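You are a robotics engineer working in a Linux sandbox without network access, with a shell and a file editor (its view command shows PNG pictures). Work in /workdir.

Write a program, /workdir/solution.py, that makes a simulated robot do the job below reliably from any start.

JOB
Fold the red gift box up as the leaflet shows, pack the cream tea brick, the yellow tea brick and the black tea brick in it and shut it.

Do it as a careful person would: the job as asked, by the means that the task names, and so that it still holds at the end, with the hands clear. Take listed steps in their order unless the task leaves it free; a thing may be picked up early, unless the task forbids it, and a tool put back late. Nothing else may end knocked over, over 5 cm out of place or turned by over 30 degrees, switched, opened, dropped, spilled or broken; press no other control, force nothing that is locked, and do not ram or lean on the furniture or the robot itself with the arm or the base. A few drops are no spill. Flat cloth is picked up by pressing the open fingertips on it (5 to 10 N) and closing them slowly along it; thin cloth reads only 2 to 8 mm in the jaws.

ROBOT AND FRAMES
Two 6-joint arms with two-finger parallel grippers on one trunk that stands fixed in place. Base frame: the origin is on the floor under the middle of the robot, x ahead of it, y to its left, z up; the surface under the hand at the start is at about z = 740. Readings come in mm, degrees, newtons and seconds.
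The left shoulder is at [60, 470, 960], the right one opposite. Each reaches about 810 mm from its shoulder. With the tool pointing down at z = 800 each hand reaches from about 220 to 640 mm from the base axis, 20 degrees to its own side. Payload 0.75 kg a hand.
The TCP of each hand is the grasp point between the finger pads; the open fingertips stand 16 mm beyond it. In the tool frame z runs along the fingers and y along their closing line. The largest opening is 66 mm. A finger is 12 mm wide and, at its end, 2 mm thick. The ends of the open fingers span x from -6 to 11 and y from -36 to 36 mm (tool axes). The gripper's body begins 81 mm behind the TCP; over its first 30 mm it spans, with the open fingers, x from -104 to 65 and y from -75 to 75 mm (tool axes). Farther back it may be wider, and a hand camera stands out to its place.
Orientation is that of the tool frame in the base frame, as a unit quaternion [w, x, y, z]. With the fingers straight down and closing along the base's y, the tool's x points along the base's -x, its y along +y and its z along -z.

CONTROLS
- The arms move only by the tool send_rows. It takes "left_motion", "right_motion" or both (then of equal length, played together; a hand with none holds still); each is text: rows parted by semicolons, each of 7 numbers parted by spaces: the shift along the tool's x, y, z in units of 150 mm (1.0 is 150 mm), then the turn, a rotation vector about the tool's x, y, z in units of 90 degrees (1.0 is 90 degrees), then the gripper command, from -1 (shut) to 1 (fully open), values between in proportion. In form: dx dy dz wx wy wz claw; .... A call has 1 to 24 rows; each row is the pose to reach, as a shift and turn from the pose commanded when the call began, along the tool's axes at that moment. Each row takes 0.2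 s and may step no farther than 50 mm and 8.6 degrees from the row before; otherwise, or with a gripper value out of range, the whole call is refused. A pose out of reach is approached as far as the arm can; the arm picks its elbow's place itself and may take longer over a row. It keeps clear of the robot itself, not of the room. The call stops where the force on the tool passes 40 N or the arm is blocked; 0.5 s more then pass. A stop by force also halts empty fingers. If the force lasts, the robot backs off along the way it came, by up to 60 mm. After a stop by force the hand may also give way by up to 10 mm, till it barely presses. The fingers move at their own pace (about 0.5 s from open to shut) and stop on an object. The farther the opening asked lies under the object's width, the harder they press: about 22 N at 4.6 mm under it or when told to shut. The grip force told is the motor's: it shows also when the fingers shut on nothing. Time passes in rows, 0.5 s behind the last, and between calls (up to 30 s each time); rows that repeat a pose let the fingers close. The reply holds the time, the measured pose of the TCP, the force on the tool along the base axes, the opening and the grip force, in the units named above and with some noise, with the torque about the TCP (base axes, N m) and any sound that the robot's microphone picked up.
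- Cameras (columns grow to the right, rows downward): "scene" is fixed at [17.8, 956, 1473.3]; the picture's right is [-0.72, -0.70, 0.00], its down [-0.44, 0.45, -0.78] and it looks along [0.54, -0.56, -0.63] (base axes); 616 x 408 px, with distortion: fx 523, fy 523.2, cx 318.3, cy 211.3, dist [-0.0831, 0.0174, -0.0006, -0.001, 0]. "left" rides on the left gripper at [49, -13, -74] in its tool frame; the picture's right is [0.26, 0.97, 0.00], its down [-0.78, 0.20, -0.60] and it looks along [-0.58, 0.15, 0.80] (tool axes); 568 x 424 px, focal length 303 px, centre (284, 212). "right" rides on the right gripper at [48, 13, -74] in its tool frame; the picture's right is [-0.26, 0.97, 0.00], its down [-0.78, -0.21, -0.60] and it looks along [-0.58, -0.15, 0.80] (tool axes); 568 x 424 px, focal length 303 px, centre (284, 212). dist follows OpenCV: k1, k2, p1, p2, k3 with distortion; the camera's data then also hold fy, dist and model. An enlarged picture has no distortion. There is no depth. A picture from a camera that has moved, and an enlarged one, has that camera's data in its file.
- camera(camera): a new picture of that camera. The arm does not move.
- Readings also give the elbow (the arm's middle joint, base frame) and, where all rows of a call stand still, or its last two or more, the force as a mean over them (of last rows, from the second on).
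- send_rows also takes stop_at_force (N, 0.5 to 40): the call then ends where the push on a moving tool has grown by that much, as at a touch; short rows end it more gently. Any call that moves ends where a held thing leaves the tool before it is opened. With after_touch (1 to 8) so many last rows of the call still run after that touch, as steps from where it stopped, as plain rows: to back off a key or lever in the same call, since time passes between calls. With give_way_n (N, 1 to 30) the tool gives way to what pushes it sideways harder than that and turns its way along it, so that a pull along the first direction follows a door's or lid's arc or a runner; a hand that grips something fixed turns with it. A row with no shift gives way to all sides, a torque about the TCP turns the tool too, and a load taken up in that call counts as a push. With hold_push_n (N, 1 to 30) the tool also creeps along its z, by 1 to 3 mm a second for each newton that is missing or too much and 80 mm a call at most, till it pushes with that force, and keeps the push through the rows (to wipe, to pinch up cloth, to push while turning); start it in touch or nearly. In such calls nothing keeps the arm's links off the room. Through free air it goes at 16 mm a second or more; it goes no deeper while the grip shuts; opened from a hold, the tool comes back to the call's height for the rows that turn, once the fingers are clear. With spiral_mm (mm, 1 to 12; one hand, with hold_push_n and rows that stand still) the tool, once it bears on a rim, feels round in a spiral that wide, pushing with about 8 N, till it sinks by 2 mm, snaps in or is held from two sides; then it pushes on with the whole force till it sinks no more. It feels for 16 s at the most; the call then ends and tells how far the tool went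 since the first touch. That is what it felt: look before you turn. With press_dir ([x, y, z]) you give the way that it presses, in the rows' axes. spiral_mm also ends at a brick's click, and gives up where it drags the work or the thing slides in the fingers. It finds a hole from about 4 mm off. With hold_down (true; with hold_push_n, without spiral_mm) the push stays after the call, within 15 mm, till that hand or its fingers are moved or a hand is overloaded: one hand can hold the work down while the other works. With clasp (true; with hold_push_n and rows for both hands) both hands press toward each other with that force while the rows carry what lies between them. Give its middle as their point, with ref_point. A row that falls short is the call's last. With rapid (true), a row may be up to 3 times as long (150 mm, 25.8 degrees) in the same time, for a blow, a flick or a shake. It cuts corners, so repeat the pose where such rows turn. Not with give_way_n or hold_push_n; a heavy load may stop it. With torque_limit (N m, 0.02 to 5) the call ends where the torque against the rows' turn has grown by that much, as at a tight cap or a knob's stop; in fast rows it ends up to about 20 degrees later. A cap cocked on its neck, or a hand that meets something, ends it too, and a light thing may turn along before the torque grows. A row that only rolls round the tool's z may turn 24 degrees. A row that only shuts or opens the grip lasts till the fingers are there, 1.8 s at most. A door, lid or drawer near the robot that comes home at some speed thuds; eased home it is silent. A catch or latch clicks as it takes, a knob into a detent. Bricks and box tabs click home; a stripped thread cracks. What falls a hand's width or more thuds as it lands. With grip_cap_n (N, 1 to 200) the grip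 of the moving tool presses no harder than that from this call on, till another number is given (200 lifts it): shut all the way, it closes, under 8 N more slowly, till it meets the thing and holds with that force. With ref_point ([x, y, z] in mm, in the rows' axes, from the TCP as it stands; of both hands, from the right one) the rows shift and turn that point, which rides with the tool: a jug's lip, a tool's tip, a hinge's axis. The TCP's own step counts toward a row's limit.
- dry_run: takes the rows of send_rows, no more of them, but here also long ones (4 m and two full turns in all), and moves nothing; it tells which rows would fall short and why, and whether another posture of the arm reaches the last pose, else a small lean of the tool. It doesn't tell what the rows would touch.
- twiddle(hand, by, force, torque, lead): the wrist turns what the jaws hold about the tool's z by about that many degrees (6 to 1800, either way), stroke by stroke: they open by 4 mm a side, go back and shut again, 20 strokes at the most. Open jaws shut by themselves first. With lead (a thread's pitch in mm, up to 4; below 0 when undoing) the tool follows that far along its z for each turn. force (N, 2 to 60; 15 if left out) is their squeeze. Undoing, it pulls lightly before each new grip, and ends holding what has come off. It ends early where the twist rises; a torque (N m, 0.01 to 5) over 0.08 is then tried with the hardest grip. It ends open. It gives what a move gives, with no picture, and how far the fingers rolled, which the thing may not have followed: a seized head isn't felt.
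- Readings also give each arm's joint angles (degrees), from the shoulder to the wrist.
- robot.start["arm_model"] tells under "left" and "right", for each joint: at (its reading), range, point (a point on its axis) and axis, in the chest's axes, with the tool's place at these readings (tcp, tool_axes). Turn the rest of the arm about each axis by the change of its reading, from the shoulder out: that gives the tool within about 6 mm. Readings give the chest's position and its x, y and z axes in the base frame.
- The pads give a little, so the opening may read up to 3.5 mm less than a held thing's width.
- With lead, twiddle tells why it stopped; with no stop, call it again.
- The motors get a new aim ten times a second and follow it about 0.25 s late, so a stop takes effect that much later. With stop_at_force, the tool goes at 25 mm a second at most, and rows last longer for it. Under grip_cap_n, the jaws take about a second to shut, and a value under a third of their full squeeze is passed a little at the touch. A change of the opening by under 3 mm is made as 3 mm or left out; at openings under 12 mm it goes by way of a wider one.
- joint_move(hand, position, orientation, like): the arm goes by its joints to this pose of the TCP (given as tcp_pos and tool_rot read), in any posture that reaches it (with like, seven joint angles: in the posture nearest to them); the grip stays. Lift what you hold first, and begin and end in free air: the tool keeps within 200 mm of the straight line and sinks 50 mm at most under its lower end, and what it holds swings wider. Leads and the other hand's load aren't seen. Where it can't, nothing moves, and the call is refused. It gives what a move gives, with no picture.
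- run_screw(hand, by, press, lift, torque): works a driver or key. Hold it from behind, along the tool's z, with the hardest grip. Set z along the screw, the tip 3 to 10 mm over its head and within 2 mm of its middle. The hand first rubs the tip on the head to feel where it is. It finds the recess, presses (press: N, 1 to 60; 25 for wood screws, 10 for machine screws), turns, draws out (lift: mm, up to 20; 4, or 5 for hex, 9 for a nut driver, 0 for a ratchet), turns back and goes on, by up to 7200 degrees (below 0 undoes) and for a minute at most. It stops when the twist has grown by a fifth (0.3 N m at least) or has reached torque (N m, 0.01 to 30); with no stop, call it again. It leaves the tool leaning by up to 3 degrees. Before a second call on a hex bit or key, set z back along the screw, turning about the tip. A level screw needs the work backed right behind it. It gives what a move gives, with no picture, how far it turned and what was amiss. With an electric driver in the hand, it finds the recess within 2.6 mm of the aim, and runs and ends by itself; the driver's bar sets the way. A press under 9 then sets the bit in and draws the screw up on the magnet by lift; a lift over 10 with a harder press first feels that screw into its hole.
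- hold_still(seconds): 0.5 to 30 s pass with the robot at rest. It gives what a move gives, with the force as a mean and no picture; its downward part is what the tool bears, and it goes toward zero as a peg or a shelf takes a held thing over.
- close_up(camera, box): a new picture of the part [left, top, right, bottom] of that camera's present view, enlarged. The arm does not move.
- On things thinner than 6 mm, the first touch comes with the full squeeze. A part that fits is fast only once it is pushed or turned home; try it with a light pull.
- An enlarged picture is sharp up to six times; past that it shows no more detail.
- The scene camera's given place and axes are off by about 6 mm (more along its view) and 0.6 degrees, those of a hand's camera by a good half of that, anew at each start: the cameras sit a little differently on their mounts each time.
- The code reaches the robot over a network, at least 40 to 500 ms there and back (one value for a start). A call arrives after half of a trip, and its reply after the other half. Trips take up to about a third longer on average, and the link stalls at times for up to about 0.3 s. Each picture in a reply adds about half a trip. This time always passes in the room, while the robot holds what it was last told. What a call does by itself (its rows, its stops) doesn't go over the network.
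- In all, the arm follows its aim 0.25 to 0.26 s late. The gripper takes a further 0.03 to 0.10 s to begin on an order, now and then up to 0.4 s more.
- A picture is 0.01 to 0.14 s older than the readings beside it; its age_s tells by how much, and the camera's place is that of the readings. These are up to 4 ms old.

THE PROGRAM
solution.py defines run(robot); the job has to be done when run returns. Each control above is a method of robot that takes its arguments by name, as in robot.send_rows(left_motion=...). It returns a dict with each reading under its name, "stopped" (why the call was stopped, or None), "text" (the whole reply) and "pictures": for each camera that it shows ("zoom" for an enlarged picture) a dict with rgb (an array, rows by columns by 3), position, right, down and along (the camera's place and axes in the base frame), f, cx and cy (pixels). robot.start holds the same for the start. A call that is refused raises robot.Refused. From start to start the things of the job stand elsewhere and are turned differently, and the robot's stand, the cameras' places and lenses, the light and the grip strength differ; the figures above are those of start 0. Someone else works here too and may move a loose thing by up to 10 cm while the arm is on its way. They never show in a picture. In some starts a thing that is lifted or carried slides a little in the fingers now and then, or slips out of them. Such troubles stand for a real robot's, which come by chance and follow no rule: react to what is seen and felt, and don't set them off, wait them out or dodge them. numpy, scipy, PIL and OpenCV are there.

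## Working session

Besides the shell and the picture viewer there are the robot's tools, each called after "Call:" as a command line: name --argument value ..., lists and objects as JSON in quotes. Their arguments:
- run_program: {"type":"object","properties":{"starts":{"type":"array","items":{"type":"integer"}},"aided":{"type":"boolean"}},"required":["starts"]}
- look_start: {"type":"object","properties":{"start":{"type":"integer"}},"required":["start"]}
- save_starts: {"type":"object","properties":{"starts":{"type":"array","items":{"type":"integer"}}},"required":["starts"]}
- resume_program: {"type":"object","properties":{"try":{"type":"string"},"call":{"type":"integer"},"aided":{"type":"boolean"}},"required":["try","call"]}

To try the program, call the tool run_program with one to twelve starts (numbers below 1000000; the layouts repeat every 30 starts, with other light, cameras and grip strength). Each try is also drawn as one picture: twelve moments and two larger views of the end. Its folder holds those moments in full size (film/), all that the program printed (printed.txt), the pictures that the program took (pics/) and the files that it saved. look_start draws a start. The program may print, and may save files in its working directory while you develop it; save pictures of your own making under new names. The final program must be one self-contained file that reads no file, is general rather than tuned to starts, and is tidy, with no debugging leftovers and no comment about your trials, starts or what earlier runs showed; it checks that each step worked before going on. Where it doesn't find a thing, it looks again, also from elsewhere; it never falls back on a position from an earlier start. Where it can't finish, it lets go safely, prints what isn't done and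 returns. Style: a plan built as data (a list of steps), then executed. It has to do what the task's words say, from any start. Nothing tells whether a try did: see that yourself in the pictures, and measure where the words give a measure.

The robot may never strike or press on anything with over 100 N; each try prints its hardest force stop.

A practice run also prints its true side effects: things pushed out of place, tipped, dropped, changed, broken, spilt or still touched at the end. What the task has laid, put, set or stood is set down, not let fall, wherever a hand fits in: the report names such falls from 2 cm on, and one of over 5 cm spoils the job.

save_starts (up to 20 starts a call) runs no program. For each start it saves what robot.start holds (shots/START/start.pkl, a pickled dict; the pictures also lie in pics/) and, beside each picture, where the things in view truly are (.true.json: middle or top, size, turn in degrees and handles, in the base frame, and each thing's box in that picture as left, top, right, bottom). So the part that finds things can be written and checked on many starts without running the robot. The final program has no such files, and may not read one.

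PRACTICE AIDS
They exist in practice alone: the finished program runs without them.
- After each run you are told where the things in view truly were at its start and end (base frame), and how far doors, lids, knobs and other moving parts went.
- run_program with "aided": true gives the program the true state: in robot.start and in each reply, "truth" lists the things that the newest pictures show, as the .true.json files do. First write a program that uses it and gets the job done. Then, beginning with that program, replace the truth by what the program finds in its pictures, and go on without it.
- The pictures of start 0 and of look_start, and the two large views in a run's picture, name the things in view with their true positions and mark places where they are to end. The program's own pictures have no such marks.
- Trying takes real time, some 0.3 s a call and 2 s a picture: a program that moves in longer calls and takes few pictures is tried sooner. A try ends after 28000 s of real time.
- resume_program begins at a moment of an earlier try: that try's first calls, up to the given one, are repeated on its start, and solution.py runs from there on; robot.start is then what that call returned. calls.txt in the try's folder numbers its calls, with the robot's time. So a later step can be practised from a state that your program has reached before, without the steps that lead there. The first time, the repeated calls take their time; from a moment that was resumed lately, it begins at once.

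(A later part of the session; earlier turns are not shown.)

View /workdir/tmp/a.png

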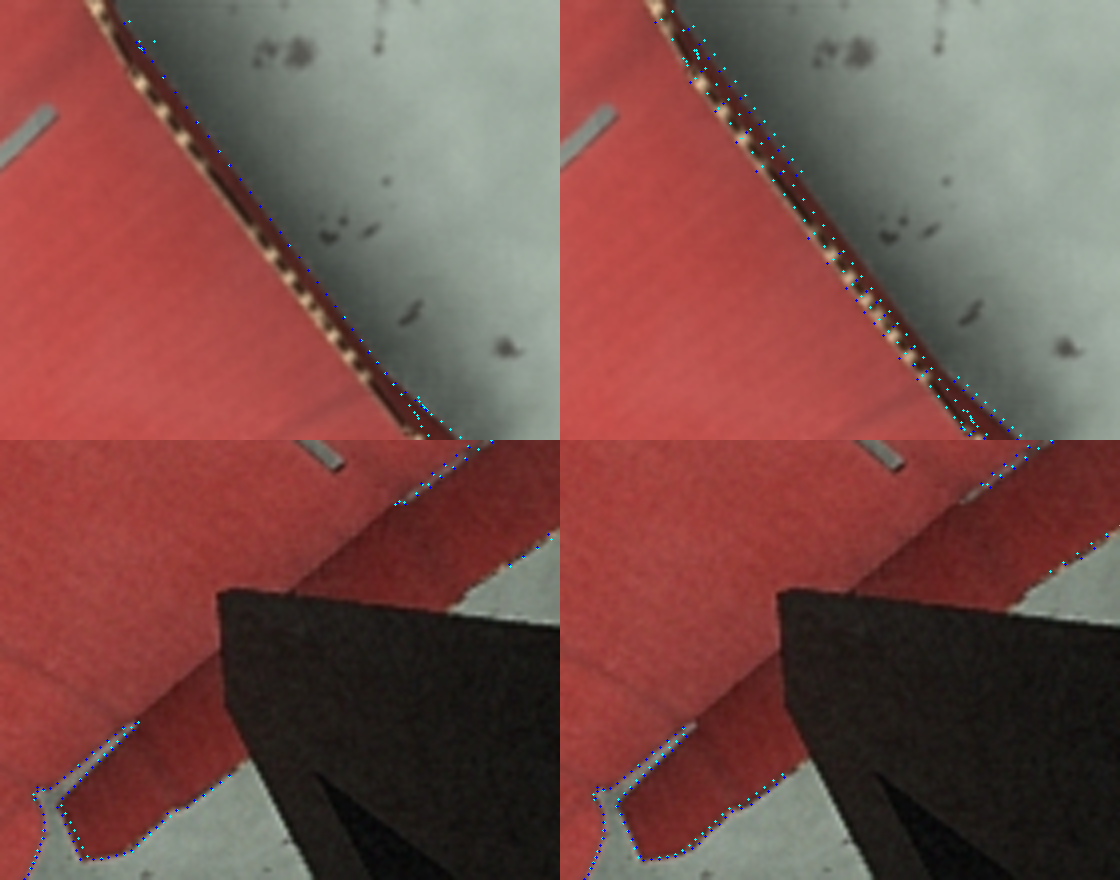

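```bash
cd /workdir && wc -l src/*.py && cat src/a_*.py src/b_*.py src/c_*.py
```

```text
  107 src/a_geom.py
   85 src/b_box.py
   64 src/c_view.py
  195 src/d_fit.py
   93 src/e_arm.py
  195 src/f_belief.py
  195 src/g_rig.py
  221 src/h_look.py
  255 src/i_moves.py
  453 src/j_folds.py
  113 src/k_plan.py
  108 src/n_dbg.py
 2084 total
"""Folds the red gift box, packs the three tea bricks and shuts the lid.

The arms are soft and read some degrees off, so both are first calibrated on the flat blank, and a hand looks at
the box again just before it touches it. PLAN, at the end of the file, lists the steps; each is checked in pictures.
"""
import re
from collections import namedtuple
from functools import partial
from itertools import product

import cv2
import numpy as np
from scipy import linalg
from scipy.spatial.transform import Rotation

U, V, UP = np.eye(3)


class Trouble(Exception):
    """Something that keeps a step from going on."""


# ---------------------------------------------------------------- rigid poses

def unit(v):
    v = np.asarray(v, float)
    return v / np.linalg.norm(v)


def rot(axis, degrees):
    return cv2.Rodrigues(unit(axis) * np.radians(degrees))[0]


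def spin(axis, degrees):
    """A turn about the x (0), y (1) or z (2) axis."""
    c, s = np.cos(np.radians(degrees)), np.sin(np.radians(degrees))
    i, j = (axis + 1) % 3, (axis + 2) % 3
    R = np.eye(3)
    R[i, i], R[i, j], R[j, i], R[j, j] = c, -s, s, c
    return R


def pose(R=None, p=(0, 0, 0)):
    T = np.eye(4)
    if R is not None:
        T[:3, :3] = R
    T[:3, 3] = p
    return T


def shift(by):
    return pose(None, by)


def inv(T):
    return pose(T[:3, :3].T, -T[:3, :3].T @ T[:3, 3])


def apply(T, points):
    return np.asarray(points, float) @ T[:3, :3].T + T[:3, 3]


def about(point, axis, degrees):
    """The motion that turns about the line through point along axis."""
    R, point = rot(axis, degrees), np.asarray(point, float)
    return pose(R, point - R @ point)


def twist(x):
    """A small motion from a shift (mm) and a rotation vector (degrees)."""
    return pose(cv2.Rodrigues(np.radians(x[3:6]))[0], x[:3])


def untwist(T):
    return np.r_[T[:3, 3], np.degrees(Rotation.from_matrix(T[:3, :3]).as_rotvec())]


def blend(A, B, s):
    turn = Rotation.from_matrix(A[:3, :3].T @ B[:3, :3]).as_rotvec()
    return pose(A[:3, :3] @ Rotation.from_rotvec(s * turn).as_matrix(), (1 - s) * A[:3, 3] + s * B[:3, 3])


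def axes(z, y):
    """Tool axes with the fingers along z that close, as nearly as may be, along y."""
    z = unit(z)
    x = unit(np.cross(y, z))
    return np.column_stack([x, np.cross(z, x), z])


def flat(x, y, yaw, z=0.0):
    return pose(rot(UP, yaw), (x, y, z))


def heading(degrees):
    return rot(UP, degrees) @ U


def bearing(v):
    return float(np.degrees(np.arctan2(v[1], v[0])))


def yaw_of(T):
    return bearing(T[:3, 0])


def wrap(degrees):
    return (degrees + 180.0) % 360.0 - 180.0


# ---------------------------------------------------------------- the box
# Box frame: origin on the table under the floor's middle, U to the right side, V to the lid.

CARD = 3.0
MID = CARD / 2


class Panel:
    """A flat piece of the blank; it turns upward about its crease, which is its outline's last edge."""

    def __init__(self, parent, outline, creases=()):
        self.parent = parent
        self.outline = np.array(outline, float)
        a, b = self.outline[-1], self.outline[0]
        self.pivot = np.r_[(a + b) / 2, MID]
        along = unit(np.r_[b - a, 0])
        out = np.cross(UP, along)
        self.out = out * np.sign(out[:2] @ (self.outline.mean(0) - a))
        self.axis = np.cross(self.out, UP)
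        self.length = float(((self.outline - a) @ self.out[:2]).max())
        self.creases = set(creases) | {len(outline) - 1}

    def edges(self):
        """Each edge's start, its run, its outward normal and whether it is a crease."""
        ring = np.c_[self.outline, np.zeros(len(self.outline))]
        runs = np.roll(ring, -1, 0) - ring
        sense = np.sign(np.cross(ring, runs)[:, 2].sum())
        return [(a, run, sense * unit(np.cross(run, UP)), k in self.creases) for k, (a, run) in enumerate(zip(ring, runs))]


def both_halves(half):
    return half + [(-x, y) for x, y in reversed(half)]


def make_panels():
    panels = {
        "floor": Panel(None, both_halves([(101.5, -61.5), (101.5, 61.5)]), (0, 1, 2)),
        "front": Panel("floor", both_halves([(102.2, -61.5), (102.2, -106.5)]), (1,)),
        "top": Panel("front", both_halves([(98.6, -106.5), (98.5, -113.3)]), (1,)),
        "inner": Panel("top", both_halves([(98.5, -113.3), (95.7, -156.8), (73, -156.8), (71.3, -159.8),
                                           (40.2, -159.8), (38.5, -156.8)])),
        "back": Panel("floor", both_halves([(101, 61.5), (101, 106.5)]), (1,)),
        "lid": Panel("back", both_halves([(97.3, 106.5), (97.3, 219.5)]), (0, 1, 2)),
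        "flap": Panel("lid", both_halves([(91.6, 219.5), (80.5, 255.7)])),
    }
    for name, s in (("right", 1), ("left", -1)):
        def mirrored(points):
            return [(s * x, y) for x, y in points]
        panels[name + " side"] = Panel(
            "floor", mirrored([(101.5, -58.2), (146, -58.2), (146, 58.2), (101.5, 58.2)]), (0, 2))
        panels[name + " front ear"] = Panel(
            name + " side", mirrored([(104.6, -58.2), (104.6, -117.1), (134.4, -117.1), (144.2, -97.2), (144.2, -58.2)]))
        panels[name + " back ear"] = Panel(
            name + " side", mirrored([(104.6, 58.2), (104.6, 110), (134.4, 110), (144.2, 90.2), (144.2, 58.2)]))
        panels[name + " wing"] = Panel(
            "lid", mirrored([(97.3, 112.6), (102.7, 112.8), (112.4, 119), (121.8, 131), (133.6, 152.3),
                             (133.6, 197.5), (97.3, 212.8)]))
    return panels


PANELS = make_panels()
FOLDS = [name for name in PANELS if name != "floor"]
MIDDLE = np.array([0.0, 48.0, 0.0])             # of the whole blank


def panel_poses(angles):
    """For each panel, the motion from its place in the flat blank to its place at these fold angles."""
    poses = {}
    for name, panel in PANELS.items():
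        poses[name] = np.eye(4) if panel.parent is None else \
            poses[panel.parent] @ about(panel.pivot, panel.axis, angles.get(name, 0.0))
    return poses


def outlines(angles):
    """The corners of each panel at these fold angles."""
    poses = panel_poses(angles)
    return [apply(poses[name], np.c_[panel.outline, np.full(len(panel.outline), MID)]) for name, panel in PANELS.items()]


def springs_back_to(angle):
    """Where a crease comes to rest after it was bent this far."""
    return max(0.575 * (angle - 14), 0.0)


# ---------------------------------------------------------------- pictures

RED = 0.3                                       # the least redness of the box's faces


class View:
    """One picture with its lens; `read` is the camera's pose as the robot gives it."""

    def __init__(self, name, picture):
        self.name = name
        self.rgb = np.asarray(picture["rgb"])[..., :3]
        given = np.column_stack([picture["right"], picture["down"], picture["along"]])
        left, _, right = np.linalg.svd(given)
        self.read = pose(left @ right, picture["position"])
        self.f = np.array([picture["f"], picture.get("fy", picture["f"])], float)
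        self.centre = np.array([picture["cx"], picture["cy"]], float) - 0.5
        self.dist = picture.get("dist")
        self.height, self.width = self.rgb.shape[:2]
        self.hidden = np.zeros((self.height, self.width), bool)
        self.smooth = cv2.GaussianBlur(self.rgb.astype(np.float32), (0, 0), 0.8)
        self.redness = (self.smooth[..., 0] - self.smooth[..., 1:].max(2)) / (self.smooth[..., 0] + 8)

    def project(self, points):
        """Pixels of points that are given in the camera's frame."""
        xy = points[..., :2] / np.maximum(points[..., 2:], 1.0)
        if self.dist is not None:
            k1, k2, p1, p2, k3 = self.dist
            x, y = xy[..., 0], xy[..., 1]
            r2 = np.minimum(x * x + y * y, 1.5)
            gain = 1 + r2 * (k1 + r2 * (k2 + r2 * k3))
            xy = np.stack([x * gain + 2 * p1 * x * y + p2 * (r2 + 2 * x * x),
                           y * gain + p1 * (r2 + 2 * y * y) + 2 * p2 * x * y], -1)
        return xy * self.f + self.centre

    def shows(self, pixels, margin=2):
        x, y = pixels[..., 0], pixels[..., 1]
        inside = (x >= margin) & (x < self.width - 1 - margin) & (y >= margin) & (y < self.height - 1 - margin)
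        return inside & ~self.hidden[np.clip(y, 0, self.height - 1).astype(int), np.clip(x, 0, self.width - 1).astype(int)]

    @staticmethod
    def sample(image, pixels):
        return cv2.remap(image, np.float32(pixels), None, cv2.INTER_LINEAR, borderMode=cv2.BORDER_REPLICATE)

    def chart(self, camera, plane, radius, cell):
        """The pixels of a square grid round the origin of a plane, and which of them are in sight."""
        steps = np.arange(-radius, radius + cell / 2, cell)
        grid = np.stack(np.meshgrid(steps, steps, [0.0]), -1)[:, :, 0]
        seen = apply(inv(camera) @ plane, grid)
        pixels = self.project(seen)
        return pixels, self.shows(pixels) & (seen[..., 2] > 30)

    def hide(self, camera, hulls, margin=5):
        """Marks what these convex bodies cover."""
        mask = np.zeros(self.hidden.shape, np.uint8)
        for hull in hulls:
            seen = apply(inv(camera), hull)
            near, far = seen[seen[:, 2] < 8], seen[seen[:, 2] >= 8]
            cuts = [a + (b - a) * (8 - a[2]) / (b[2] - a[2]) for a in near for b in far]
            if len(far):
                pixels = np.clip(self.project(np.vstack([far] + cuts)), -20000, 20000)
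                cv2.fillConvexPoly(mask, cv2.convexHull(np.int32(pixels)), 1)
        self.hidden |= cv2.dilate(mask, np.ones((2 * margin + 1,) * 2, np.uint8)) > 0
```

```bash
cd /workdir && cat src/d_*.py src/e_*.py
```

```text
# ---------------------------------------------------------------- the box in pictures

def make_rim(spacing=4.0):
    """Points along the edges of both faces of each panel: place, direction, panel, and whether on a crease."""
    rows = []
    for index, panel in enumerate(PANELS.values()):
        for start, run, _, crease in panel.edges():
            count = int(np.linalg.norm(run) / spacing)
            rows += [(start + run * (k + 0.5) / count + z * UP, unit(run), index, crease) for k in range(count) for z in (0, CARD)]
    return [np.array(column) for column in zip(*rows)]


def make_solids(most=9):
    """The planes that bound each panel, and which of them look red; cut edges do not."""
    solids, red = [], []
    for panel in PANELS.values():
        walls = [(np.r_[normal, -normal @ start], crease) for start, _, normal, crease in panel.edges()
                 if ((panel.outline - start[:2]) @ normal[:2]).max() < 0.01]
        walls += [((0, 0, -1, 0), True)] + [((0, 0, 1, -CARD), True)] * (most - len(walls) - 1)
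        solids.append([plane for plane, _ in walls])
        red.append([is_red for _, is_red in walls])
    return np.array(solids, float), np.array(red)


RIM, RIM_ALONG, RIM_OWNER, RIM_CREASE = make_rim()
SOLIDS, SOLID_RED = make_solids()
Match = namedtuple("Match", "index normal target found broad offset")


def place_points(poses, points, owners):
    stack = np.array(list(poses.values()))[owners]
    return np.einsum("nij,nj->ni", stack[:, :3, :3], points) + stack[:, :3, 3]


def cast(poses, eye, rays):
    """For rays from the eye: after how many of their lengths they meet the box, which panel, and whether it is red."""
    depth, owner, red = np.full(len(rays), np.inf), np.full(len(rays), -1), np.zeros(len(rays), bool)
    for index, (planes, T) in enumerate(zip(SOLIDS, poses.values())):
        planes = planes @ inv(T)
        rate = planes[:, :3] @ rays.T + 1e-12
        reach = -(planes @ np.r_[eye, 1])[:, None] / rate
        entries = np.where(rate < 0, reach, -np.inf)
        enter = entries.max(0)
        hit = (enter > 0) & (enter < np.minimum(np.where(rate > 0, reach, np.inf).min(0), depth))
        depth[hit], owner[hit], red[hit] = enter[hit], index, SOLID_RED[index][entries[:, hit].argmax(0)]
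    return depth, owner, red


def red_borders(view, camera, angles):
    """The rim points at which a camera (in the box frame) should see red end.

    For each: its index, its pixel, the way out of the red and whether there is a broad strip on both sides of it.
    """
    poses, eye, back = panel_poses(angles), camera[:3, 3], inv(camera)
    placed = place_points(poses, RIM, RIM_OWNER)
    seen = apply(back, placed)
    index = np.flatnonzero((seen[:, 2] > 30) & view.shows(view.project(seen)))
    placed, seen, owner = placed[index], seen[index], RIM_OWNER[index]
    turns, sight = np.array(list(poses.values()))[owner, :3, :3], placed - eye
    along = np.einsum("nij,nj->ni", turns, RIM_ALONG[index])
    across = np.cross(along, sight)
    across *= 0.8 * seen[:, 2:] / view.f[0] / (np.linalg.norm(across, axis=1, keepdims=True) + 1e-9)
    depth, hit, red = (a.reshape(4, -1) for a in cast(poses, eye, np.vstack([sight + k * across for k in (1, -1, 4.5, -4.5)])))
    broad, depth, hit, red = (red[:2] == red[2:]).all(0), depth[:2], hit[:2], red[:2]
    far_face = np.sum(turns[:, :, 2] * sight, 1) * (RIM[index, 2] - MID) > 0
    keep = (red[0] != red[1]) & (hit == owner).any(0) & (depth.min(0) > 0.97)
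    keep &= ~(far_face & ~RIM_CREASE[index] & (red & (hit == owner)).any(0))
    pixels = view.project(seen)
    normal = (view.project(apply(back, placed + along)) - pixels)[:, ::-1] * [1, -1]
    outward = view.project(apply(back, placed + across * np.where(red[1], 1, -1)[:, None])) - pixels
    normal *= np.sign(np.sum(normal * outward, 1, keepdims=True)) / (np.linalg.norm(normal, axis=1, keepdims=True) + 1e-9)
    return index[keep], pixels[keep], normal[keep], broad[keep]


def match_rim(view, camera, angles, reach):
    """Finds the red's end within reach (pixels) of where it should be."""
    index, pixels, normal, broad = red_borders(view, camera, angles)
    if len(index) == 0:
        return Match(index, normal, pixels, broad, broad, np.zeros(0))
    steps = np.arange(-reach - 1.5, reach + 1.51, 0.5)
    line = pixels[:, None] + steps[:, None] * normal[:, None]
    redness, colour = view.sample(view.redness, line), view.sample(view.smooth, line)
    fall = (redness[:, :-6] - redness[:, 6:]) * (redness[:, :-6] > RED) * view.shows(line[:, 3:-3])
    slope = np.linalg.norm(colour[:, 2:-4] - colour[:, 4:-2], axis=2)
    steps, rows = steps[3:-3], np.arange(len(index))
    peak = (slope >= np.roll(slope, 1, 1)) & (slope > np.roll(slope, -1, 1)) & (fall > 0.1)
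    peak[:, [0, -1]] = False
    best = np.argmax(peak * fall * np.exp(-0.5 * (steps / reach) ** 2), 1)
    low, mid, high = (slope[rows, best + k] for k in (-1, 0, 1))
    offset = steps[best] + 0.25 * (low - high) / np.minimum(low - 2 * mid + high, -1e-6)
    return Match(index, normal, pixels + offset[:, None] * normal, peak[rows, best], broad, offset)


def search_box(view, camera, angles, near, radius, cell=5):
    """The two poses round a point of the table at which the box's outline covers the red of a picture best."""
    pixels, shown = view.chart(camera, shift(near), radius + 300, cell)
    votes = np.float32(np.where(view.sample(view.redness, pixels) > RED, 1, -1) * shown)
    eye, rings, found = camera[:3, 3] - near, outlines(angles), []
    for yaw in range(0, 360, 5):
        shape = np.zeros((600 // cell + 1,) * 2, np.uint8)
        for ring in rings:
            ring = apply(flat(0, 0, yaw), ring)
            shadow = eye + (ring - eye) * eye[2] / np.maximum(eye[2] - ring[:, 2:], 30)
            cv2.fillPoly(shape, [np.int32((shadow[:, :2] + 300) / cell * 16)], 1, shift=4)
        _, score, _, corner = cv2.minMaxLoc(cv2.matchTemplate(votes, np.float32(shape), cv2.TM_CCORR))
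        found.append((score, *(near[:2] + np.multiply(corner, cell) - radius), yaw))
    first = max(found)
    second = max(other for other in found if abs(wrap(other[3] - first[3])) > 40)
    return [flat(*best[1:], near[2]) for best in (first, second)]


# ---------------------------------------------------------------- the bricks in pictures

BRICK = np.array([44.0, 76.0, 18.0])
PRINT_FIT = 0.62
PRINT_STROKES = [(2.5, -10, -21, 10, -21), (2.5, -4.3, -23.5, -4.3, -18.5), (2.5, 4.3, -23.5, 4.3, -18.5),
                 (2.5, 0, -18.5, -10, -12), (2.5, 0, -18.5, 10, -12), (2.3, -7, -10.3, 7, -10.3), (2.5, 0, -14, 0, -3),
                 (2.3, -4.5, -7.3, -8.5, -3.8), (2.3, 4.5, -7.3, 8.5, -3.8)]


def make_print(fine=8, radius=44):
    """The ink on a brick's top (a frame, the sign for tea, two lines of words) and the top's area; `fine` pixels to the mm."""
    ink = np.zeros((2 * radius * fine + 1,) * 2, np.float32)

    def pixel(x, y):
        return round((x + radius) * fine), round((y + radius) * fine)

    cv2.rectangle(ink, pixel(-18.5, -34.5), pixel(18.5, 34.5), 1.0, fine)
    for width, *ends in PRINT_STROKES:
        cv2.line(ink, pixel(*ends[:2]), pixel(*ends[2:]), 1.0, round(width * fine))
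    cv2.rectangle(ink, pixel(-12, 7.5), pixel(12, 14), 0.42, -1)
    cv2.rectangle(ink, pixel(-8.3, 18), pixel(8.3, 24.5), 0.38, -1)
    face = cv2.rectangle(np.zeros_like(ink), pixel(-21, -37), pixel(21, 37), 1.0, -1)
    ink = cv2.GaussianBlur(ink, (0, 0), fine)
    return (ink - ink[face > 0].mean()) * face, face


PRINT, PRINT_AREA = make_print()
FACE = np.stack(np.meshgrid(np.arange(-20.0, 21), np.arange(-36.0, 37), [0.0]), -1)[:, :, 0]
FACE_INK = View.sample(PRINT, 8 * (FACE[..., :2] + 44))


def turned(pattern, yaw):
    """A pattern of the print, turned and brought to 1 pixel to the mm."""
    turn = spin(2, -yaw)[:2, :2] * 8
    return cv2.warpAffine(pattern, np.c_[turn, 8 * 44 - turn @ [44, 44]], (89, 89), flags=cv2.INTER_LINEAR | cv2.WARP_INVERSE_MAP)


def print_fit(ink, shown, place):
    """How closely the ink on a brick's top at this place (x, y, yaw) follows the print; 1 is best."""
    pixels = apply(flat(*place), FACE)[..., :2]
    seen = View.sample(shown, pixels) > 0.99
    if seen.mean() < 0.4:
        return 0.0
    found, wanted = (values[seen] - values[seen].mean() for values in (View.sample(ink, pixels), FACE_INK))
    return float(found @ wanted / (np.linalg.norm(found) * np.linalg.norm(wanted) + 1e-9) * seen.mean() ** 0.3)


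def likely_places(ink, count=5):
    """The places (x, y, yaw) of a map of ink that are most like the print."""
    fits, yaws = -np.inf, 0
    for half in range(0, 180, 5):
        area = turned(PRINT_AREA, half)
        total, squares = (cv2.matchTemplate(values, area, cv2.TM_CCORR) for values in (ink, ink * ink))
        spread = np.sqrt(np.maximum(squares - total ** 2 / area.sum(), 0) + 3)
        for yaw in (half, half + 180):
            fit = cv2.matchTemplate(ink, turned(PRINT, yaw), cv2.TM_CCORR) / spread
            fits, yaws = np.maximum(fit, fits), np.where(fit > fits, yaw, yaws)
    for _ in range(count):
        x, y = cv2.minMaxLoc(fits)[3]
        cv2.circle(fits, (x, y), 25, -1e9, -1)
        yield np.array([x + 44, y + 44, yaws[y, x]])


def spot_bricks(view, camera, plane, radius):
    """The bricks that lie on a plane within a radius of its origin: for each colour, (fit, pose)."""
    pixels, shown = view.chart(camera, plane @ shift(BRICK[2] * UP), radius + 44, 1.0)
    colour, shown = view.sample(view.smooth, pixels), np.float32(shown)
    light = cv2.GaussianBlur(np.log(colour[..., 1] + 12), (0, 0), 0.6)
    disc, found = cv2.getStructuringElement(cv2.MORPH_ELLIPSE, (9, 9)), {}
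    steps = np.vstack([np.zeros(3), np.diag([0.5, 0.5, 1]), -np.diag([0.5, 0.5, 1])])
    for kind, names in ((cv2.MORPH_BLACKHAT, ("cream", "yellow")), (cv2.MORPH_TOPHAT, ("black", "black"))):
        ink = cv2.GaussianBlur(np.sqrt(cv2.morphologyEx(light, kind, disc) + 0.02), (0, 0), 0.9)
        for place in likely_places((ink - cv2.blur(ink, (41, 41))) * shown):
            for _ in range(8):
                place = max(place + steps, key=partial(print_fit, ink, shown))
            fit, face = print_fit(ink, shown, place), apply(flat(*place), FACE)[..., :2]
            if fit > PRINT_FIT:
                red, _, blue = np.percentile(View.sample(colour, face)[View.sample(shown, face) > 0.99], 70, 0)
                name = names[int(blue < 0.5 * red)]
                if fit > found.get(name, (0,))[0]:
                    found[name] = fit, plane @ flat(place[0] - radius - 44, place[1] - radius - 44, place[2])
    return found


# ---------------------------------------------------------------- the arms

HANDS = ("left", "right")
OTHER = {"left": "right", "right": "left"}
SIGN = {"left": -1, "right": 1}                 # along the box's U
FULL_OPENING = 66.0
JOINTS = [0, 1, 3, 4, 5, 6]
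UPPER_ARM, FOREARM, HAND = np.array([59.55, 0, 300.0]), 300.0, 199.7
TOOL_AT_ZERO = np.array([[0.0, 0, 1], [0, 1, 0], [-1, 0, 0]])
TIP = np.array([3.2, 0.0, 16.0])                # the middle between the fingertips, in the tool frame


def from_reading(position, quaternion):
    w, x, y, z = quaternion
    return pose(Rotation.from_quat([x, y, z, w]).as_matrix(), position)


def camera_mount(hand):
    side = 1 if hand == "left" else -1
    return pose(spin(2, -90 - 14.88 * side) @ spin(0, 36.6) @ spin(2, 180), (48.55, -12.9 * side, -74.8))


def finger_hull(side, opening):
    """The corners of one finger in the tool frame."""
    rings = [(16, -1.7, 8.1, 0, 2), (-39, -21, 19.5, 5, 26), (-56, -28, 27, 7, 27), (-81, -22, 22, 9, 30)]
    return np.array([(x, side * (opening / 2 + y), z) for z, x0, x1, y0, y1 in rings for x in (x0, x1) for y in (y0, y1)])


def block(xs, ys, zs):
    return np.array([(x, y, z) for x in xs for y in ys for z in zs], float)


HAND_BLOCKS = [block((-36, 36), (-75, 75), (-112, -81)), block((34, 65), (-28, 28), (-92, -62)),
               block((-135, -75), (-25, 25), (-150, -92)), block((-80, 30), (-32, 32), (-215, -110))]


class Chain:
    """The six joints of one arm."""

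    def __init__(self, hand, start):
        model = start["arm_model"][hand]
        self.mirror = -1 if hand == "left" else 1
        self.shoulder = np.add(start["chest position"], model["point"][1])
        self.range = np.array(model["range"])[JOINTS]

    def forward(self, q):
        """The tool's pose, and a point on each joint's axis with its direction."""
        m = self.mirror
        R1 = spin(2, m * q[0])
        R3 = R1 @ spin(1, q[1] + q[2] - 90)
        R4 = R3 @ spin(0, m * q[3])
        R5 = R4 @ spin(1, q[4])
        elbow = self.shoulder + R1 @ spin(1, q[1]) @ UPPER_ARM
        wrist = elbow + FOREARM * R3[:, 0]
        return (pose(R5 @ spin(0, m * q[5]) @ TOOL_AT_ZERO, wrist + HAND * R5[:, 0]),
                np.array([self.shoulder, self.shoulder, elbow, wrist, wrist, wrist]),
                np.array([m * UP, R1[:, 1], R1[:, 1], m * R3[:, 0], R4[:, 1], m * R5[:, 0]]))

    def inverse(self, T):
        """The joint angles for a pose, elbow up and wrist bent down, and their least distance from a limit."""
        m, upper = self.mirror, np.linalg.norm(UPPER_ARM)
        wrist = T[:3, 3] - HAND * T[:3, 2] - self.shoulder
        far = np.linalg.norm(wrist)
        excess = max(far - upper - FOREARM, 0)
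        bend = np.arccos(np.clip((far ** 2 - upper ** 2 - FOREARM ** 2) / (2 * upper * FOREARM), -1, 1))
        lean = np.arctan2(np.hypot(*wrist[:2]), wrist[2]) - np.arctan2(FOREARM * np.sin(bend), upper + FOREARM * np.cos(bend))
        crank = np.arctan2(UPPER_ARM[0], UPPER_ARM[2])
        q = np.degrees([m * np.arctan2(wrist[1], wrist[0]), lean - crank, bend + crank, 0, 0, 0])
        W = (spin(2, m * q[0]) @ spin(1, q[1] + q[2] - 90)).T @ T[:3, :3] @ TOOL_AT_ZERO.T
        q[3:] = np.degrees([m * np.arctan2(W[1, 0], -W[2, 0]), np.arccos(np.clip(W[0, 0], -1, 1)), m * np.arctan2(W[0, 1], W[0, 2])])
        room = min((q - self.range[:, 0]).min(), (self.range[:, 1] - q).min(), np.degrees(bend) - 10 - excess, q[4] - 8)
        return q, float(room)

    def load(self, q):
        """The torque (N m) of the arm's weight on each joint."""
        T, points, directions = self.forward(q)
        torque = np.zeros(6)
        for middle, weight, joints in (((points[1] + points[2]) / 2, 8.8, 2), ((points[2] + points[3]) / 2, 8.8, 4),
                                       ((points[3] + T[:3, 3]) / 2 - 12 * T[:3, 0], 9.8, 6)):
            lever = middle - points[:joints]
            torque[:joints] += weight * (lever[:, 0] * directions[:joints, 1] - lever[:, 1] * directions[:joints, 0]) / 1000
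        return torque

    def hulls(self, q, opening):
        """Convex parts that enclose the arm; the first two are the fingers."""
        T, points, directions = self.forward(q)
        parts = [apply(T, part) for part in [finger_hull(1, opening), finger_hull(-1, opening)] + HAND_BLOCKS]
        for a, b in ((points[1], points[2]), (points[2], points[3])):
            link = pose(axes(b - a, directions[1]), a)
            parts.append(apply(link, block((-45, 45), (-50, 50), (-40, np.linalg.norm(b - a) + 30))))
        return parts
```

```bash
cd /workdir && cat src/f_*.py src/g_*.py
```

```text
# ---------------------------------------------------------------- what is known

TABLE = 740.0


def carries(fold, name):
    return name is not None and (name == fold or carries(fold, PANELS[name].parent))


CARRIES = np.array([[carries(fold, name) for fold in FOLDS] for name in PANELS], float)


def turn_effect(point, axis):
    """What one degree about an axis does to all points, as a shift at the origin and a turn."""
    turn = np.radians(axis)
    return np.r_[np.cross(point, turn), turn]


def pose_effects(T):
    return np.column_stack([np.r_[a, 0, 0, 0] for a in T[:3, :3].T] + [turn_effect(T[:3, 3], a) for a in T[:3, :3].T])


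class Belief:
    """A Kalman filter over the errors of arms and cameras, the box's pose and its fold angles."""

    GIVING = [1, 2, 4]

    def __init__(self, chains):
        spreads = {"scene": [6, 6, 10, 0.6, 0.6, 0.6], "table": [3], "box": [0] * 6, "folds": [0] * len(FOLDS)}
        for hand in HANDS:
            spreads[hand + " joints"] = [2, 1, 1, 3, 3, 3]
            spreads[hand + " give"] = [0.04, 0.06, 0.2]
            spreads[hand + " mount"] = [2.5, 2.5, 3.5, 0.35, 0.35, 0.35]
        ends = np.cumsum([len(s) for s in spreads.values()])
        self.at = {name: np.arange(end - len(s), end) for (name, s), end in zip(spreads.items(), ends)}
        self.prior = np.concatenate(list(spreads.values()))
        self.chains = chains
        self.forget()

    def forget(self):
        self.x, self.P = np.zeros(len(self.prior)), np.diag(self.prior ** 2.0)
        self.x[self.at["table"]] = TABLE

    @property
    def state(self):
        return self.x.copy(), self.P.copy()

    @state.setter
    def state(self, state):
        self.x, self.P = (part.copy() for part in state)

    @property
    def table(self):
        return float(self.x[self.at["table"]][0])

    @property
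    def box(self):
        x, y, yaw, lift, roll, pitch = self.x[self.at["box"]]
        return flat(x, y, yaw, self.table + lift) @ pose(spin(0, roll) @ spin(1, pitch))

    @property
    def angles(self):
        return dict(zip(FOLDS, self.x[self.at["folds"]]))

    def loosen(self, part, spread):
        self.P[self.at[part], self.at[part]] += np.square(spread)

    def reset(self, index, value, spread):
        self.x[index] = value
        self.P[index, :] = self.P[:, index] = 0
        self.P[index, index] = np.square(spread)

    def set_box(self, T, mm, degrees):
        self.reset(self.at["box"], [T[0, 3], T[1, 3], yaw_of(T), 0, 0, 0], [mm, mm, degrees, 0.05, 0.02, 0.02])

    def expect(self, angles, spread):
        for fold, angle in angles.items():
            self.reset(self.at["folds"][FOLDS.index(fold)], angle, spread)

    def joint_error(self, hand, q):
        error = self.x[self.at[hand + " joints"]].copy()
        error[self.GIVING] += self.x[self.at[hand + " give"]] * self.extra_load(hand, q)
        return error

    def extra_load(self, hand, q):
        return self.chains[hand].load(q)[self.GIVING] - [9, 4, 0]

    def tool(self, hand, q):
        """Where the tool truly is when its joints read q."""
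        return self.chains[hand].forward(q + self.joint_error(hand, q))[0]

    def camera(self, view):
        """The true pose of a picture's camera, and how each unknown moves it."""
        effects = np.zeros((6, len(self.x)))
        if view.name == "scene":
            T = view.read @ twist(self.x[self.at["scene"]])
            effects[:, self.at["scene"]] = pose_effects(T)
            return T, effects
        hand, chain = view.name, self.chains[view.name]
        q = chain.inverse(view.read @ inv(camera_mount(hand)))[0]
        tool, points, directions = chain.forward(q + self.joint_error(hand, q))
        T = tool @ camera_mount(hand) @ twist(self.x[self.at[hand + " mount"]])
        joints = np.column_stack([turn_effect(p, d) for p, d in zip(points, directions)])
        effects[:, self.at[hand + " joints"]] = joints
        effects[:, self.at[hand + " give"]] = joints[:, self.GIVING] * self.extra_load(hand, q)
        effects[:, self.at[hand + " mount"]] = pose_effects(T)
        return T, effects

    @staticmethod
    def levers(view, camera, points, normal):
        """Pixels of points, and how far a shift and a turn of them moves each along its normal in the picture."""
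        seen = apply(inv(camera), points)
        pull = normal * view.f / seen[:, 2:]
        pull = np.c_[pull, -np.sum(pull * seen[:, :2], 1) / seen[:, 2]] @ camera[:3, :3].T
        return view.project(seen), np.c_[pull, np.cross(points, pull)]

    def rim_misses(self, view, wobble, match):
        """How far (pixels) matched rim points lie off their targets, and the slopes of that."""
        index, normal, target = match[:3]
        points, owners = RIM[index], RIM_OWNER[index]
        camera, effects = self.camera(view)
        camera, box, poses = camera @ twist(wobble), self.box, panel_poses(self.angles)
        pixels, levers = self.levers(view, camera, apply(box, place_points(poses, points, owners)), normal)
        effects = -effects
        effects[2, self.at["table"]] = 1
        effects[:, self.at["box"]] = pose_effects(flat(*box[:2, 3], 0, box[2, 3]))[:, [0, 1, 5, 2, 3, 4]]
        effects[:, self.at["box"][4:]] = pose_effects(box)[:, 3:5]
        creases = [(box @ poses[fold], PANELS[fold]) for fold in FOLDS]
        effects[:, self.at["folds"]] = np.column_stack([turn_effect(apply(T, p.pivot), T[:3, :3] @ p.axis) for T, p in creases])
        slopes = levers @ effects
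        slopes[:, self.at["folds"]] *= CARRIES[owners]
        return np.sum((pixels - target) * normal, 1), slopes, -levers @ pose_effects(camera)

    def see_box(self, views, reaches):
        """Takes in pictures of the box; returns how many rim points are where the model puts them, and out of how many."""
        n, mean = len(self.x), self.x.copy()
        wobble = np.tile([0.4, 0.4, 0.4, 0.08, 0.08, 0.08], len(views))
        prior = linalg.block_diag(self.P, np.diag(wobble ** 2))
        values, vectors = np.linalg.eigh(prior)
        root = vectors * np.sqrt(np.maximum(values, 0))
        z, matches = np.zeros(len(prior)), []
        for reach in reaches:
            for turn in range(3):
                change = root @ z
                self.x, wobbles = mean + change[:n], change[n:].reshape(-1, 6)
                if turn == 0:
                    matches = [match_rim(view, inv(self.box) @ self.camera(view)[0] @ twist(w), self.angles, reach)
                               for view, w in zip(views, wobbles)]
                H, g, misses = np.eye(len(z)), z.copy(), []
                for k, view in enumerate(views):
                    miss, slopes, own = self.rim_misses(view, wobbles[k], matches[k])
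                    J = slopes @ root[:n] + own @ root[n + 6 * k:n + 6 * k + 6]
                    width = np.clip(np.linalg.norm(J, axis=1), 0.8, max(reach / 4, 0.8))
                    weight = matches[k].found / (1 + (miss / width) ** 2) ** 2 / (1.5 * width) ** 2
                    H += J.T @ (weight[:, None] * J)
                    g += J.T @ (weight * miss)
                    misses.append(miss)
                z = z - np.linalg.solve(H, g)
        self.x = mean + (root @ z)[:n]
        self.P = root[:n] @ np.linalg.solve(H, root[:n].T)
        met = np.concatenate([(match.found & (np.abs(miss) < 1.5))[match.broad] for match, miss in zip(matches, misses)])
        return met.sum(), len(met)

    def update(self, miss, slopes, noise):
        gain = np.linalg.solve(slopes @ self.P @ slopes.T + np.diag(np.square(noise)), slopes @ self.P).T
        self.x = self.x - gain @ miss
        self.P = self.P - gain @ slopes @ self.P

    def see_fingers(self, view):
        """Finds how the camera sits on its mount from the outline of the open fingers."""
        index = self.at[view.name + " mount"]
        edges = [((-1.68, 33, 15.9), (-0.349, 0.094, -1), np.arange(3, 45, 2.0)), ((-1.68, 33, 15.9), (1, 0, 0), np.arange(2, 9.0)),
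                 ((8.14, 35, 15.9), (0.206, 0.419, -1), np.arange(3, 36, 1.5))]
        rows = np.array([np.array([np.add(a, np.multiply(s, d)), d, (2, 42, -5)]) * [1, side, 1]
                         for side in (1, -1) for a, d, steps in edges for s in steps])
        points, along, core = rows[:, 0], rows[:, 1], rows[:, 2]
        mean, P, brightness = self.x.copy(), self.P.copy(), view.smooth.max(2)
        for reach in (22, 22, 12, 6, 3, 3):
            camera = camera_mount(view.name) @ twist(self.x[index])
            pixels, ahead, middle = (view.project(apply(inv(camera), p)) for p in (points, points + along, core))
            normal = (ahead - pixels)[:, ::-1] * [1, -1]
            normal *= np.sign(np.sum((pixels - middle) * normal, 1, keepdims=True)) / np.linalg.norm(normal, axis=1, keepdims=True)
            steps = np.arange(-reach - 0.5, reach + 0.51, 0.25)
            profile = view.sample(brightness, pixels[:, None] + steps[:, None] * normal[:, None])
            rise = profile[:, 4:] - profile[:, :-4]
            miss = -steps[2:-2][np.argmax(rise / (profile[:, :-4] + 30) ** 0.3, 1)]
            slopes = np.zeros((len(miss), len(mean)))
            slopes[:, index] = -self.levers(view, camera, points, normal)[1] @ pose_effects(camera)
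            noise = np.maximum(reach / 3, 1.5) * (1 + (4 * miss / reach) ** 2) + 100 * (rise.max(1) < 4)
            before = miss + slopes @ (mean - self.x)
            self.x, self.P = mean.copy(), P.copy()
            self.update(before, slopes, noise)
        return float(np.mean(np.abs(miss) < 1))


# ---------------------------------------------------------------- moving

SAG = np.array([0, 0.16, 0.06, 0.6, 0.1, 2.0])              # degrees for each N m of the arm's weight
SOFTNESS = np.array([0.15, 0.2, 0.14, 0.5, 0.2, 2.0])       # degrees for each N m from outside
STICTION = np.array([0.14, 0.45, 0.14, 0.14, 0.22, 0.16])   # degrees by which a joint trails without load
STICTION_LOAD = np.array([0, 0.075, 0.06, 0, 0, 0])
NO_PUSH = np.zeros(3)
NO_CAP = 200

# A true pose of the tool, the opening there (None leaves it) and the force that the fingertips exert.
Way = namedtuple("Way", "pose opening push", defaults=(None, NO_PUSH))


def placed(T, ways):
    return [Way(T @ way.pose, way.opening, T[:3, :3] @ way.push) for way in ways]


def limited(force, most):
    return force * min(1.0, most / (np.linalg.norm(force) + 1e-9))


def pieces(A, B, mm, degrees):
    step = untwist(inv(A) @ B)
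    return int(max(np.linalg.norm(step[:3]) / mm, np.linalg.norm(step[3:]) / degrees)) + 1


class Arm:
    """Turns wanted true poses into aims that allow for the arm's errors, sag and friction."""

    def __init__(self, hand, chain, belief, start):
        self.hand, self.chain, self.belief = hand, chain, belief
        self.note(start)
        self.sent, self.opening = self.q.copy(), FULL_OPENING
        self.aim = None                         # the pose that the robot holds as its command
        self.trend = np.zeros(6)                # which way each joint last moved
        self.pressing = 0.0                     # the force with which it holds the box down

    def note(self, reply):
        hand = self.hand
        self.q = self.chain.inverse(from_reading(reply[hand + "_tcp_pos"], reply[hand + "_tool_rot"]))[0]
        self.joints = list(reply[hand + "_joint angles"])
        self.width = reply[hand + "_gripper_width"]
        self.force = float(np.linalg.norm(reply[hand + "_wrist_force"]))

    @property
    def tool(self):
        return self.belief.tool(self.hand, self.q)

    @property
    def tip(self):
        return apply(self.tool, TIP)

    @property
    def goal(self):
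        return self.belief.tool(self.hand, self.sent)

    def hulls(self):
        return self.chain.hulls(self.q + self.belief.joint_error(self.hand, self.q), self.width)

    def room(self, T):
        """By how many degrees the joints stay inside their ranges at this pose."""
        q, room = self.chain.inverse(T)
        reading = q - self.belief.joint_error(self.hand, q)
        return min(room, self.chain.inverse(self.chain.forward(reading)[0])[1])

    def reading_for(self, T):
        q, room = self.chain.inverse(T)
        if room < -6:
            raise Trouble(f"the {self.hand} hand does not reach {np.round(T[:3, 3])}")
        return q - self.belief.joint_error(self.hand, q)

    def levers(self, q):
        T, points, directions = self.chain.forward(q)
        return np.cross(directions, apply(T, TIP) - points) / 1000

    def stiffness(self):
        """The force (N) that each mm of lag of the fingertips stands for."""
        J = self.levers(self.q)
        return np.linalg.inv(1000 * J.T @ (np.radians(SOFTNESS)[:, None] * J) + 0.1 * np.eye(3))

    def aim_for(self, q, push):
        """The pose to ask for next so that the joints come to this reading and push with this force."""
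        load = self.chain.load(q)
        self.trend, self.sent = np.clip(self.trend + (q - self.sent) / 0.06, -1, 1), q
        friction = self.trend * (STICTION + STICTION_LOAD * np.abs(load))
        return self.chain.forward(q - SAG * load + friction + SOFTNESS * (self.levers(q) @ push))[0]

    def track(self, ways, speed):
        """Rows (reading, opening, push) through these ways, at most `speed` mm apart."""
        start, was, rows = self.goal, self.opening, []
        for way in ways:
            opening = was if way.opening is None else min(way.opening, FULL_OPENING)
            count = pieces(start, way.pose, speed, speed / 3)
            rows += [(self.reading_for(blend(start, way.pose, s)), was + s * (opening - was), way.push)
                     for s in np.arange(1, count + 1) / count]
            start, was = way.pose, opening
        return rows

    def words(self, rows):
        """The text for rows of (aim, opening), which then count as sent."""
        numbers = [np.r_[untwist(inv(self.aim) @ aim) / ([150] * 3 + [90] * 3), 2 * opening / FULL_OPENING - 1]
                   for aim, opening in rows]
        self.aim, self.opening = rows[-1]
        return "; ".join(" ".join(f"{value:.6f}" for value in row) for row in numbers)


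class Rig:
    """The robot and what is known about it, the box and the bricks."""

    def __init__(self, robot):
        self.robot = robot
        chains = {hand: Chain(hand, robot.start) for hand in HANDS}
        self.belief = Belief(chains)
        self.arms = {hand: Arm(hand, chains[hand], self.belief, robot.start) for hand in HANDS}
        self.adrift = set(HANDS)                # hands whose command is only known roughly
        self.bricks = {}                        # the pose of each colour's brick as last seen
        self.clicks = 0
        for arm in self.arms.values():
            arm.aim = arm.chain.forward(arm.q)[0]

    def note(self, reply):
        for arm in self.arms.values():
            arm.note(reply)
        self.clicks += sum(line.count("click") for line in reply["text"].splitlines() if line.startswith("heard"))

    def anchor(self, hand):
        """Rows count from the robot's command, which a stop changes; a move by the joints sets it anew."""
        arm = self.arms[hand]
        arm.sent, arm.trend = arm.q.copy(), np.zeros(6)
        aim = arm.aim_for(arm.sent, NO_PUSH)
        x, y, z, w = Rotation.from_matrix(aim[:3, :3]).as_quat().tolist()
        try:
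            reply = self.robot.joint_move(hand=hand, position=aim[:3, 3].tolist(), orientation=[w, x, y, z], like=arm.joints)
            self.note(reply)
            done = not reply["stopped"]
        except self.robot.Refused:
            done = False
        arm.aim = aim if done else arm.chain.forward(arm.q)[0]
        self.adrift = self.adrift - {hand} if done else self.adrift | {hand}

    def play(self, tracks, cap=None):
        """Plays the rows of one or both hands together. A stop for something leaving the fingers does not end them."""
        count = max(len(track) for track in tracks.values())
        tracks = {hand: track + track[-1:] * (count - len(track)) for hand, track in tracks.items()}
        rows, last = [], {hand: self.arms[hand].aim for hand in tracks}
        for k in range(count):
            now = {hand: self.arms[hand].aim_for(track[k][0], track[k][2]) for hand, track in tracks.items()}
            parts = max(pieces(last[hand], now[hand], 48, 8) for hand in tracks)
            rows += [(k, {hand: blend(last[hand], now[hand], (j + 1) / parts) for hand in tracks}) for j in range(parts)]
            last = now
        for first in range(0, len(rows), 20):
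            batch = rows[first:first + 20]
            motions = {hand + "_motion": self.arms[hand].words([(aims[hand], track[k][1]) for k, aims in batch])
                       for hand, track in tracks.items()}
            reply = self.robot.send_rows(**motions, **({} if cap is None else {"grip_cap_n": cap}))
            self.note(reply)
            if reply["stopped"] or "out of reach" in reply["text"]:
                for hand in HANDS:
                    self.anchor(hand)
                slip = re.search(r"stopped in row (\d+).*left the tool", reply["text"])
                if not slip:
                    raise Trouble(reply["stopped"] or "a hand fell short of its pose")
                k = batch[min(int(slip[1]), len(batch) - 1)][0]
                return self.play({hand: track[k:] for hand, track in tracks.items()})

    def go(self, hand, ways, speed=12.0, cap=None):
        """Moves a hand through ways of the base frame; a hand that holds the box down leans against its push."""
        tracks, holder = {hand: self.arms[hand].track(ways, speed)}, self.arms[OTHER[hand]]
        if holder.pressing and cap is None:
            tracks[holder.hand] = [(holder.sent, holder.opening, limited(-0.6 * push * [1, 1, 0], 0.35 * holder.pressing)
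                                    - holder.pressing * UP) for _, _, push in tracks[hand]]
        self.play(tracks, cap)

    def work(self, hand, ways, **how):
        """The same for ways of the box frame."""
        self.go(hand, placed(self.belief.box, ways), **how)

    def swing(self, hand, goal, opening=None):
        """Goes by the joints to a pose, never lower than the lower end of the way."""
        if hand in self.adrift:
            self.anchor(hand)
        arm = self.arms[hand]
        start, end, rows = arm.sent, arm.reading_for(goal), []
        level = min(apply(arm.goal, TIP)[2], apply(goal, TIP)[2])
        count = int(np.max(np.abs(end - start) / [4.5, 4.5, 4.5, 7, 7, 7.5])) + 2
        for s in np.arange(1, count + 1) / count:
            q = start + (end - start) * (2 * s + 1 - np.cos(np.pi * s)) / 4
            T = self.belief.tool(hand, q)
            raised = shift(max(level - apply(T, TIP)[2], 0) * UP) @ T
            if raised[2, 3] > T[2, 3] + 1 and arm.room(raised) > 0:
                q = arm.reading_for(raised)
            rows.append((q, arm.opening if opening is None else opening, NO_PUSH))
        self.play({hand: rows})
```

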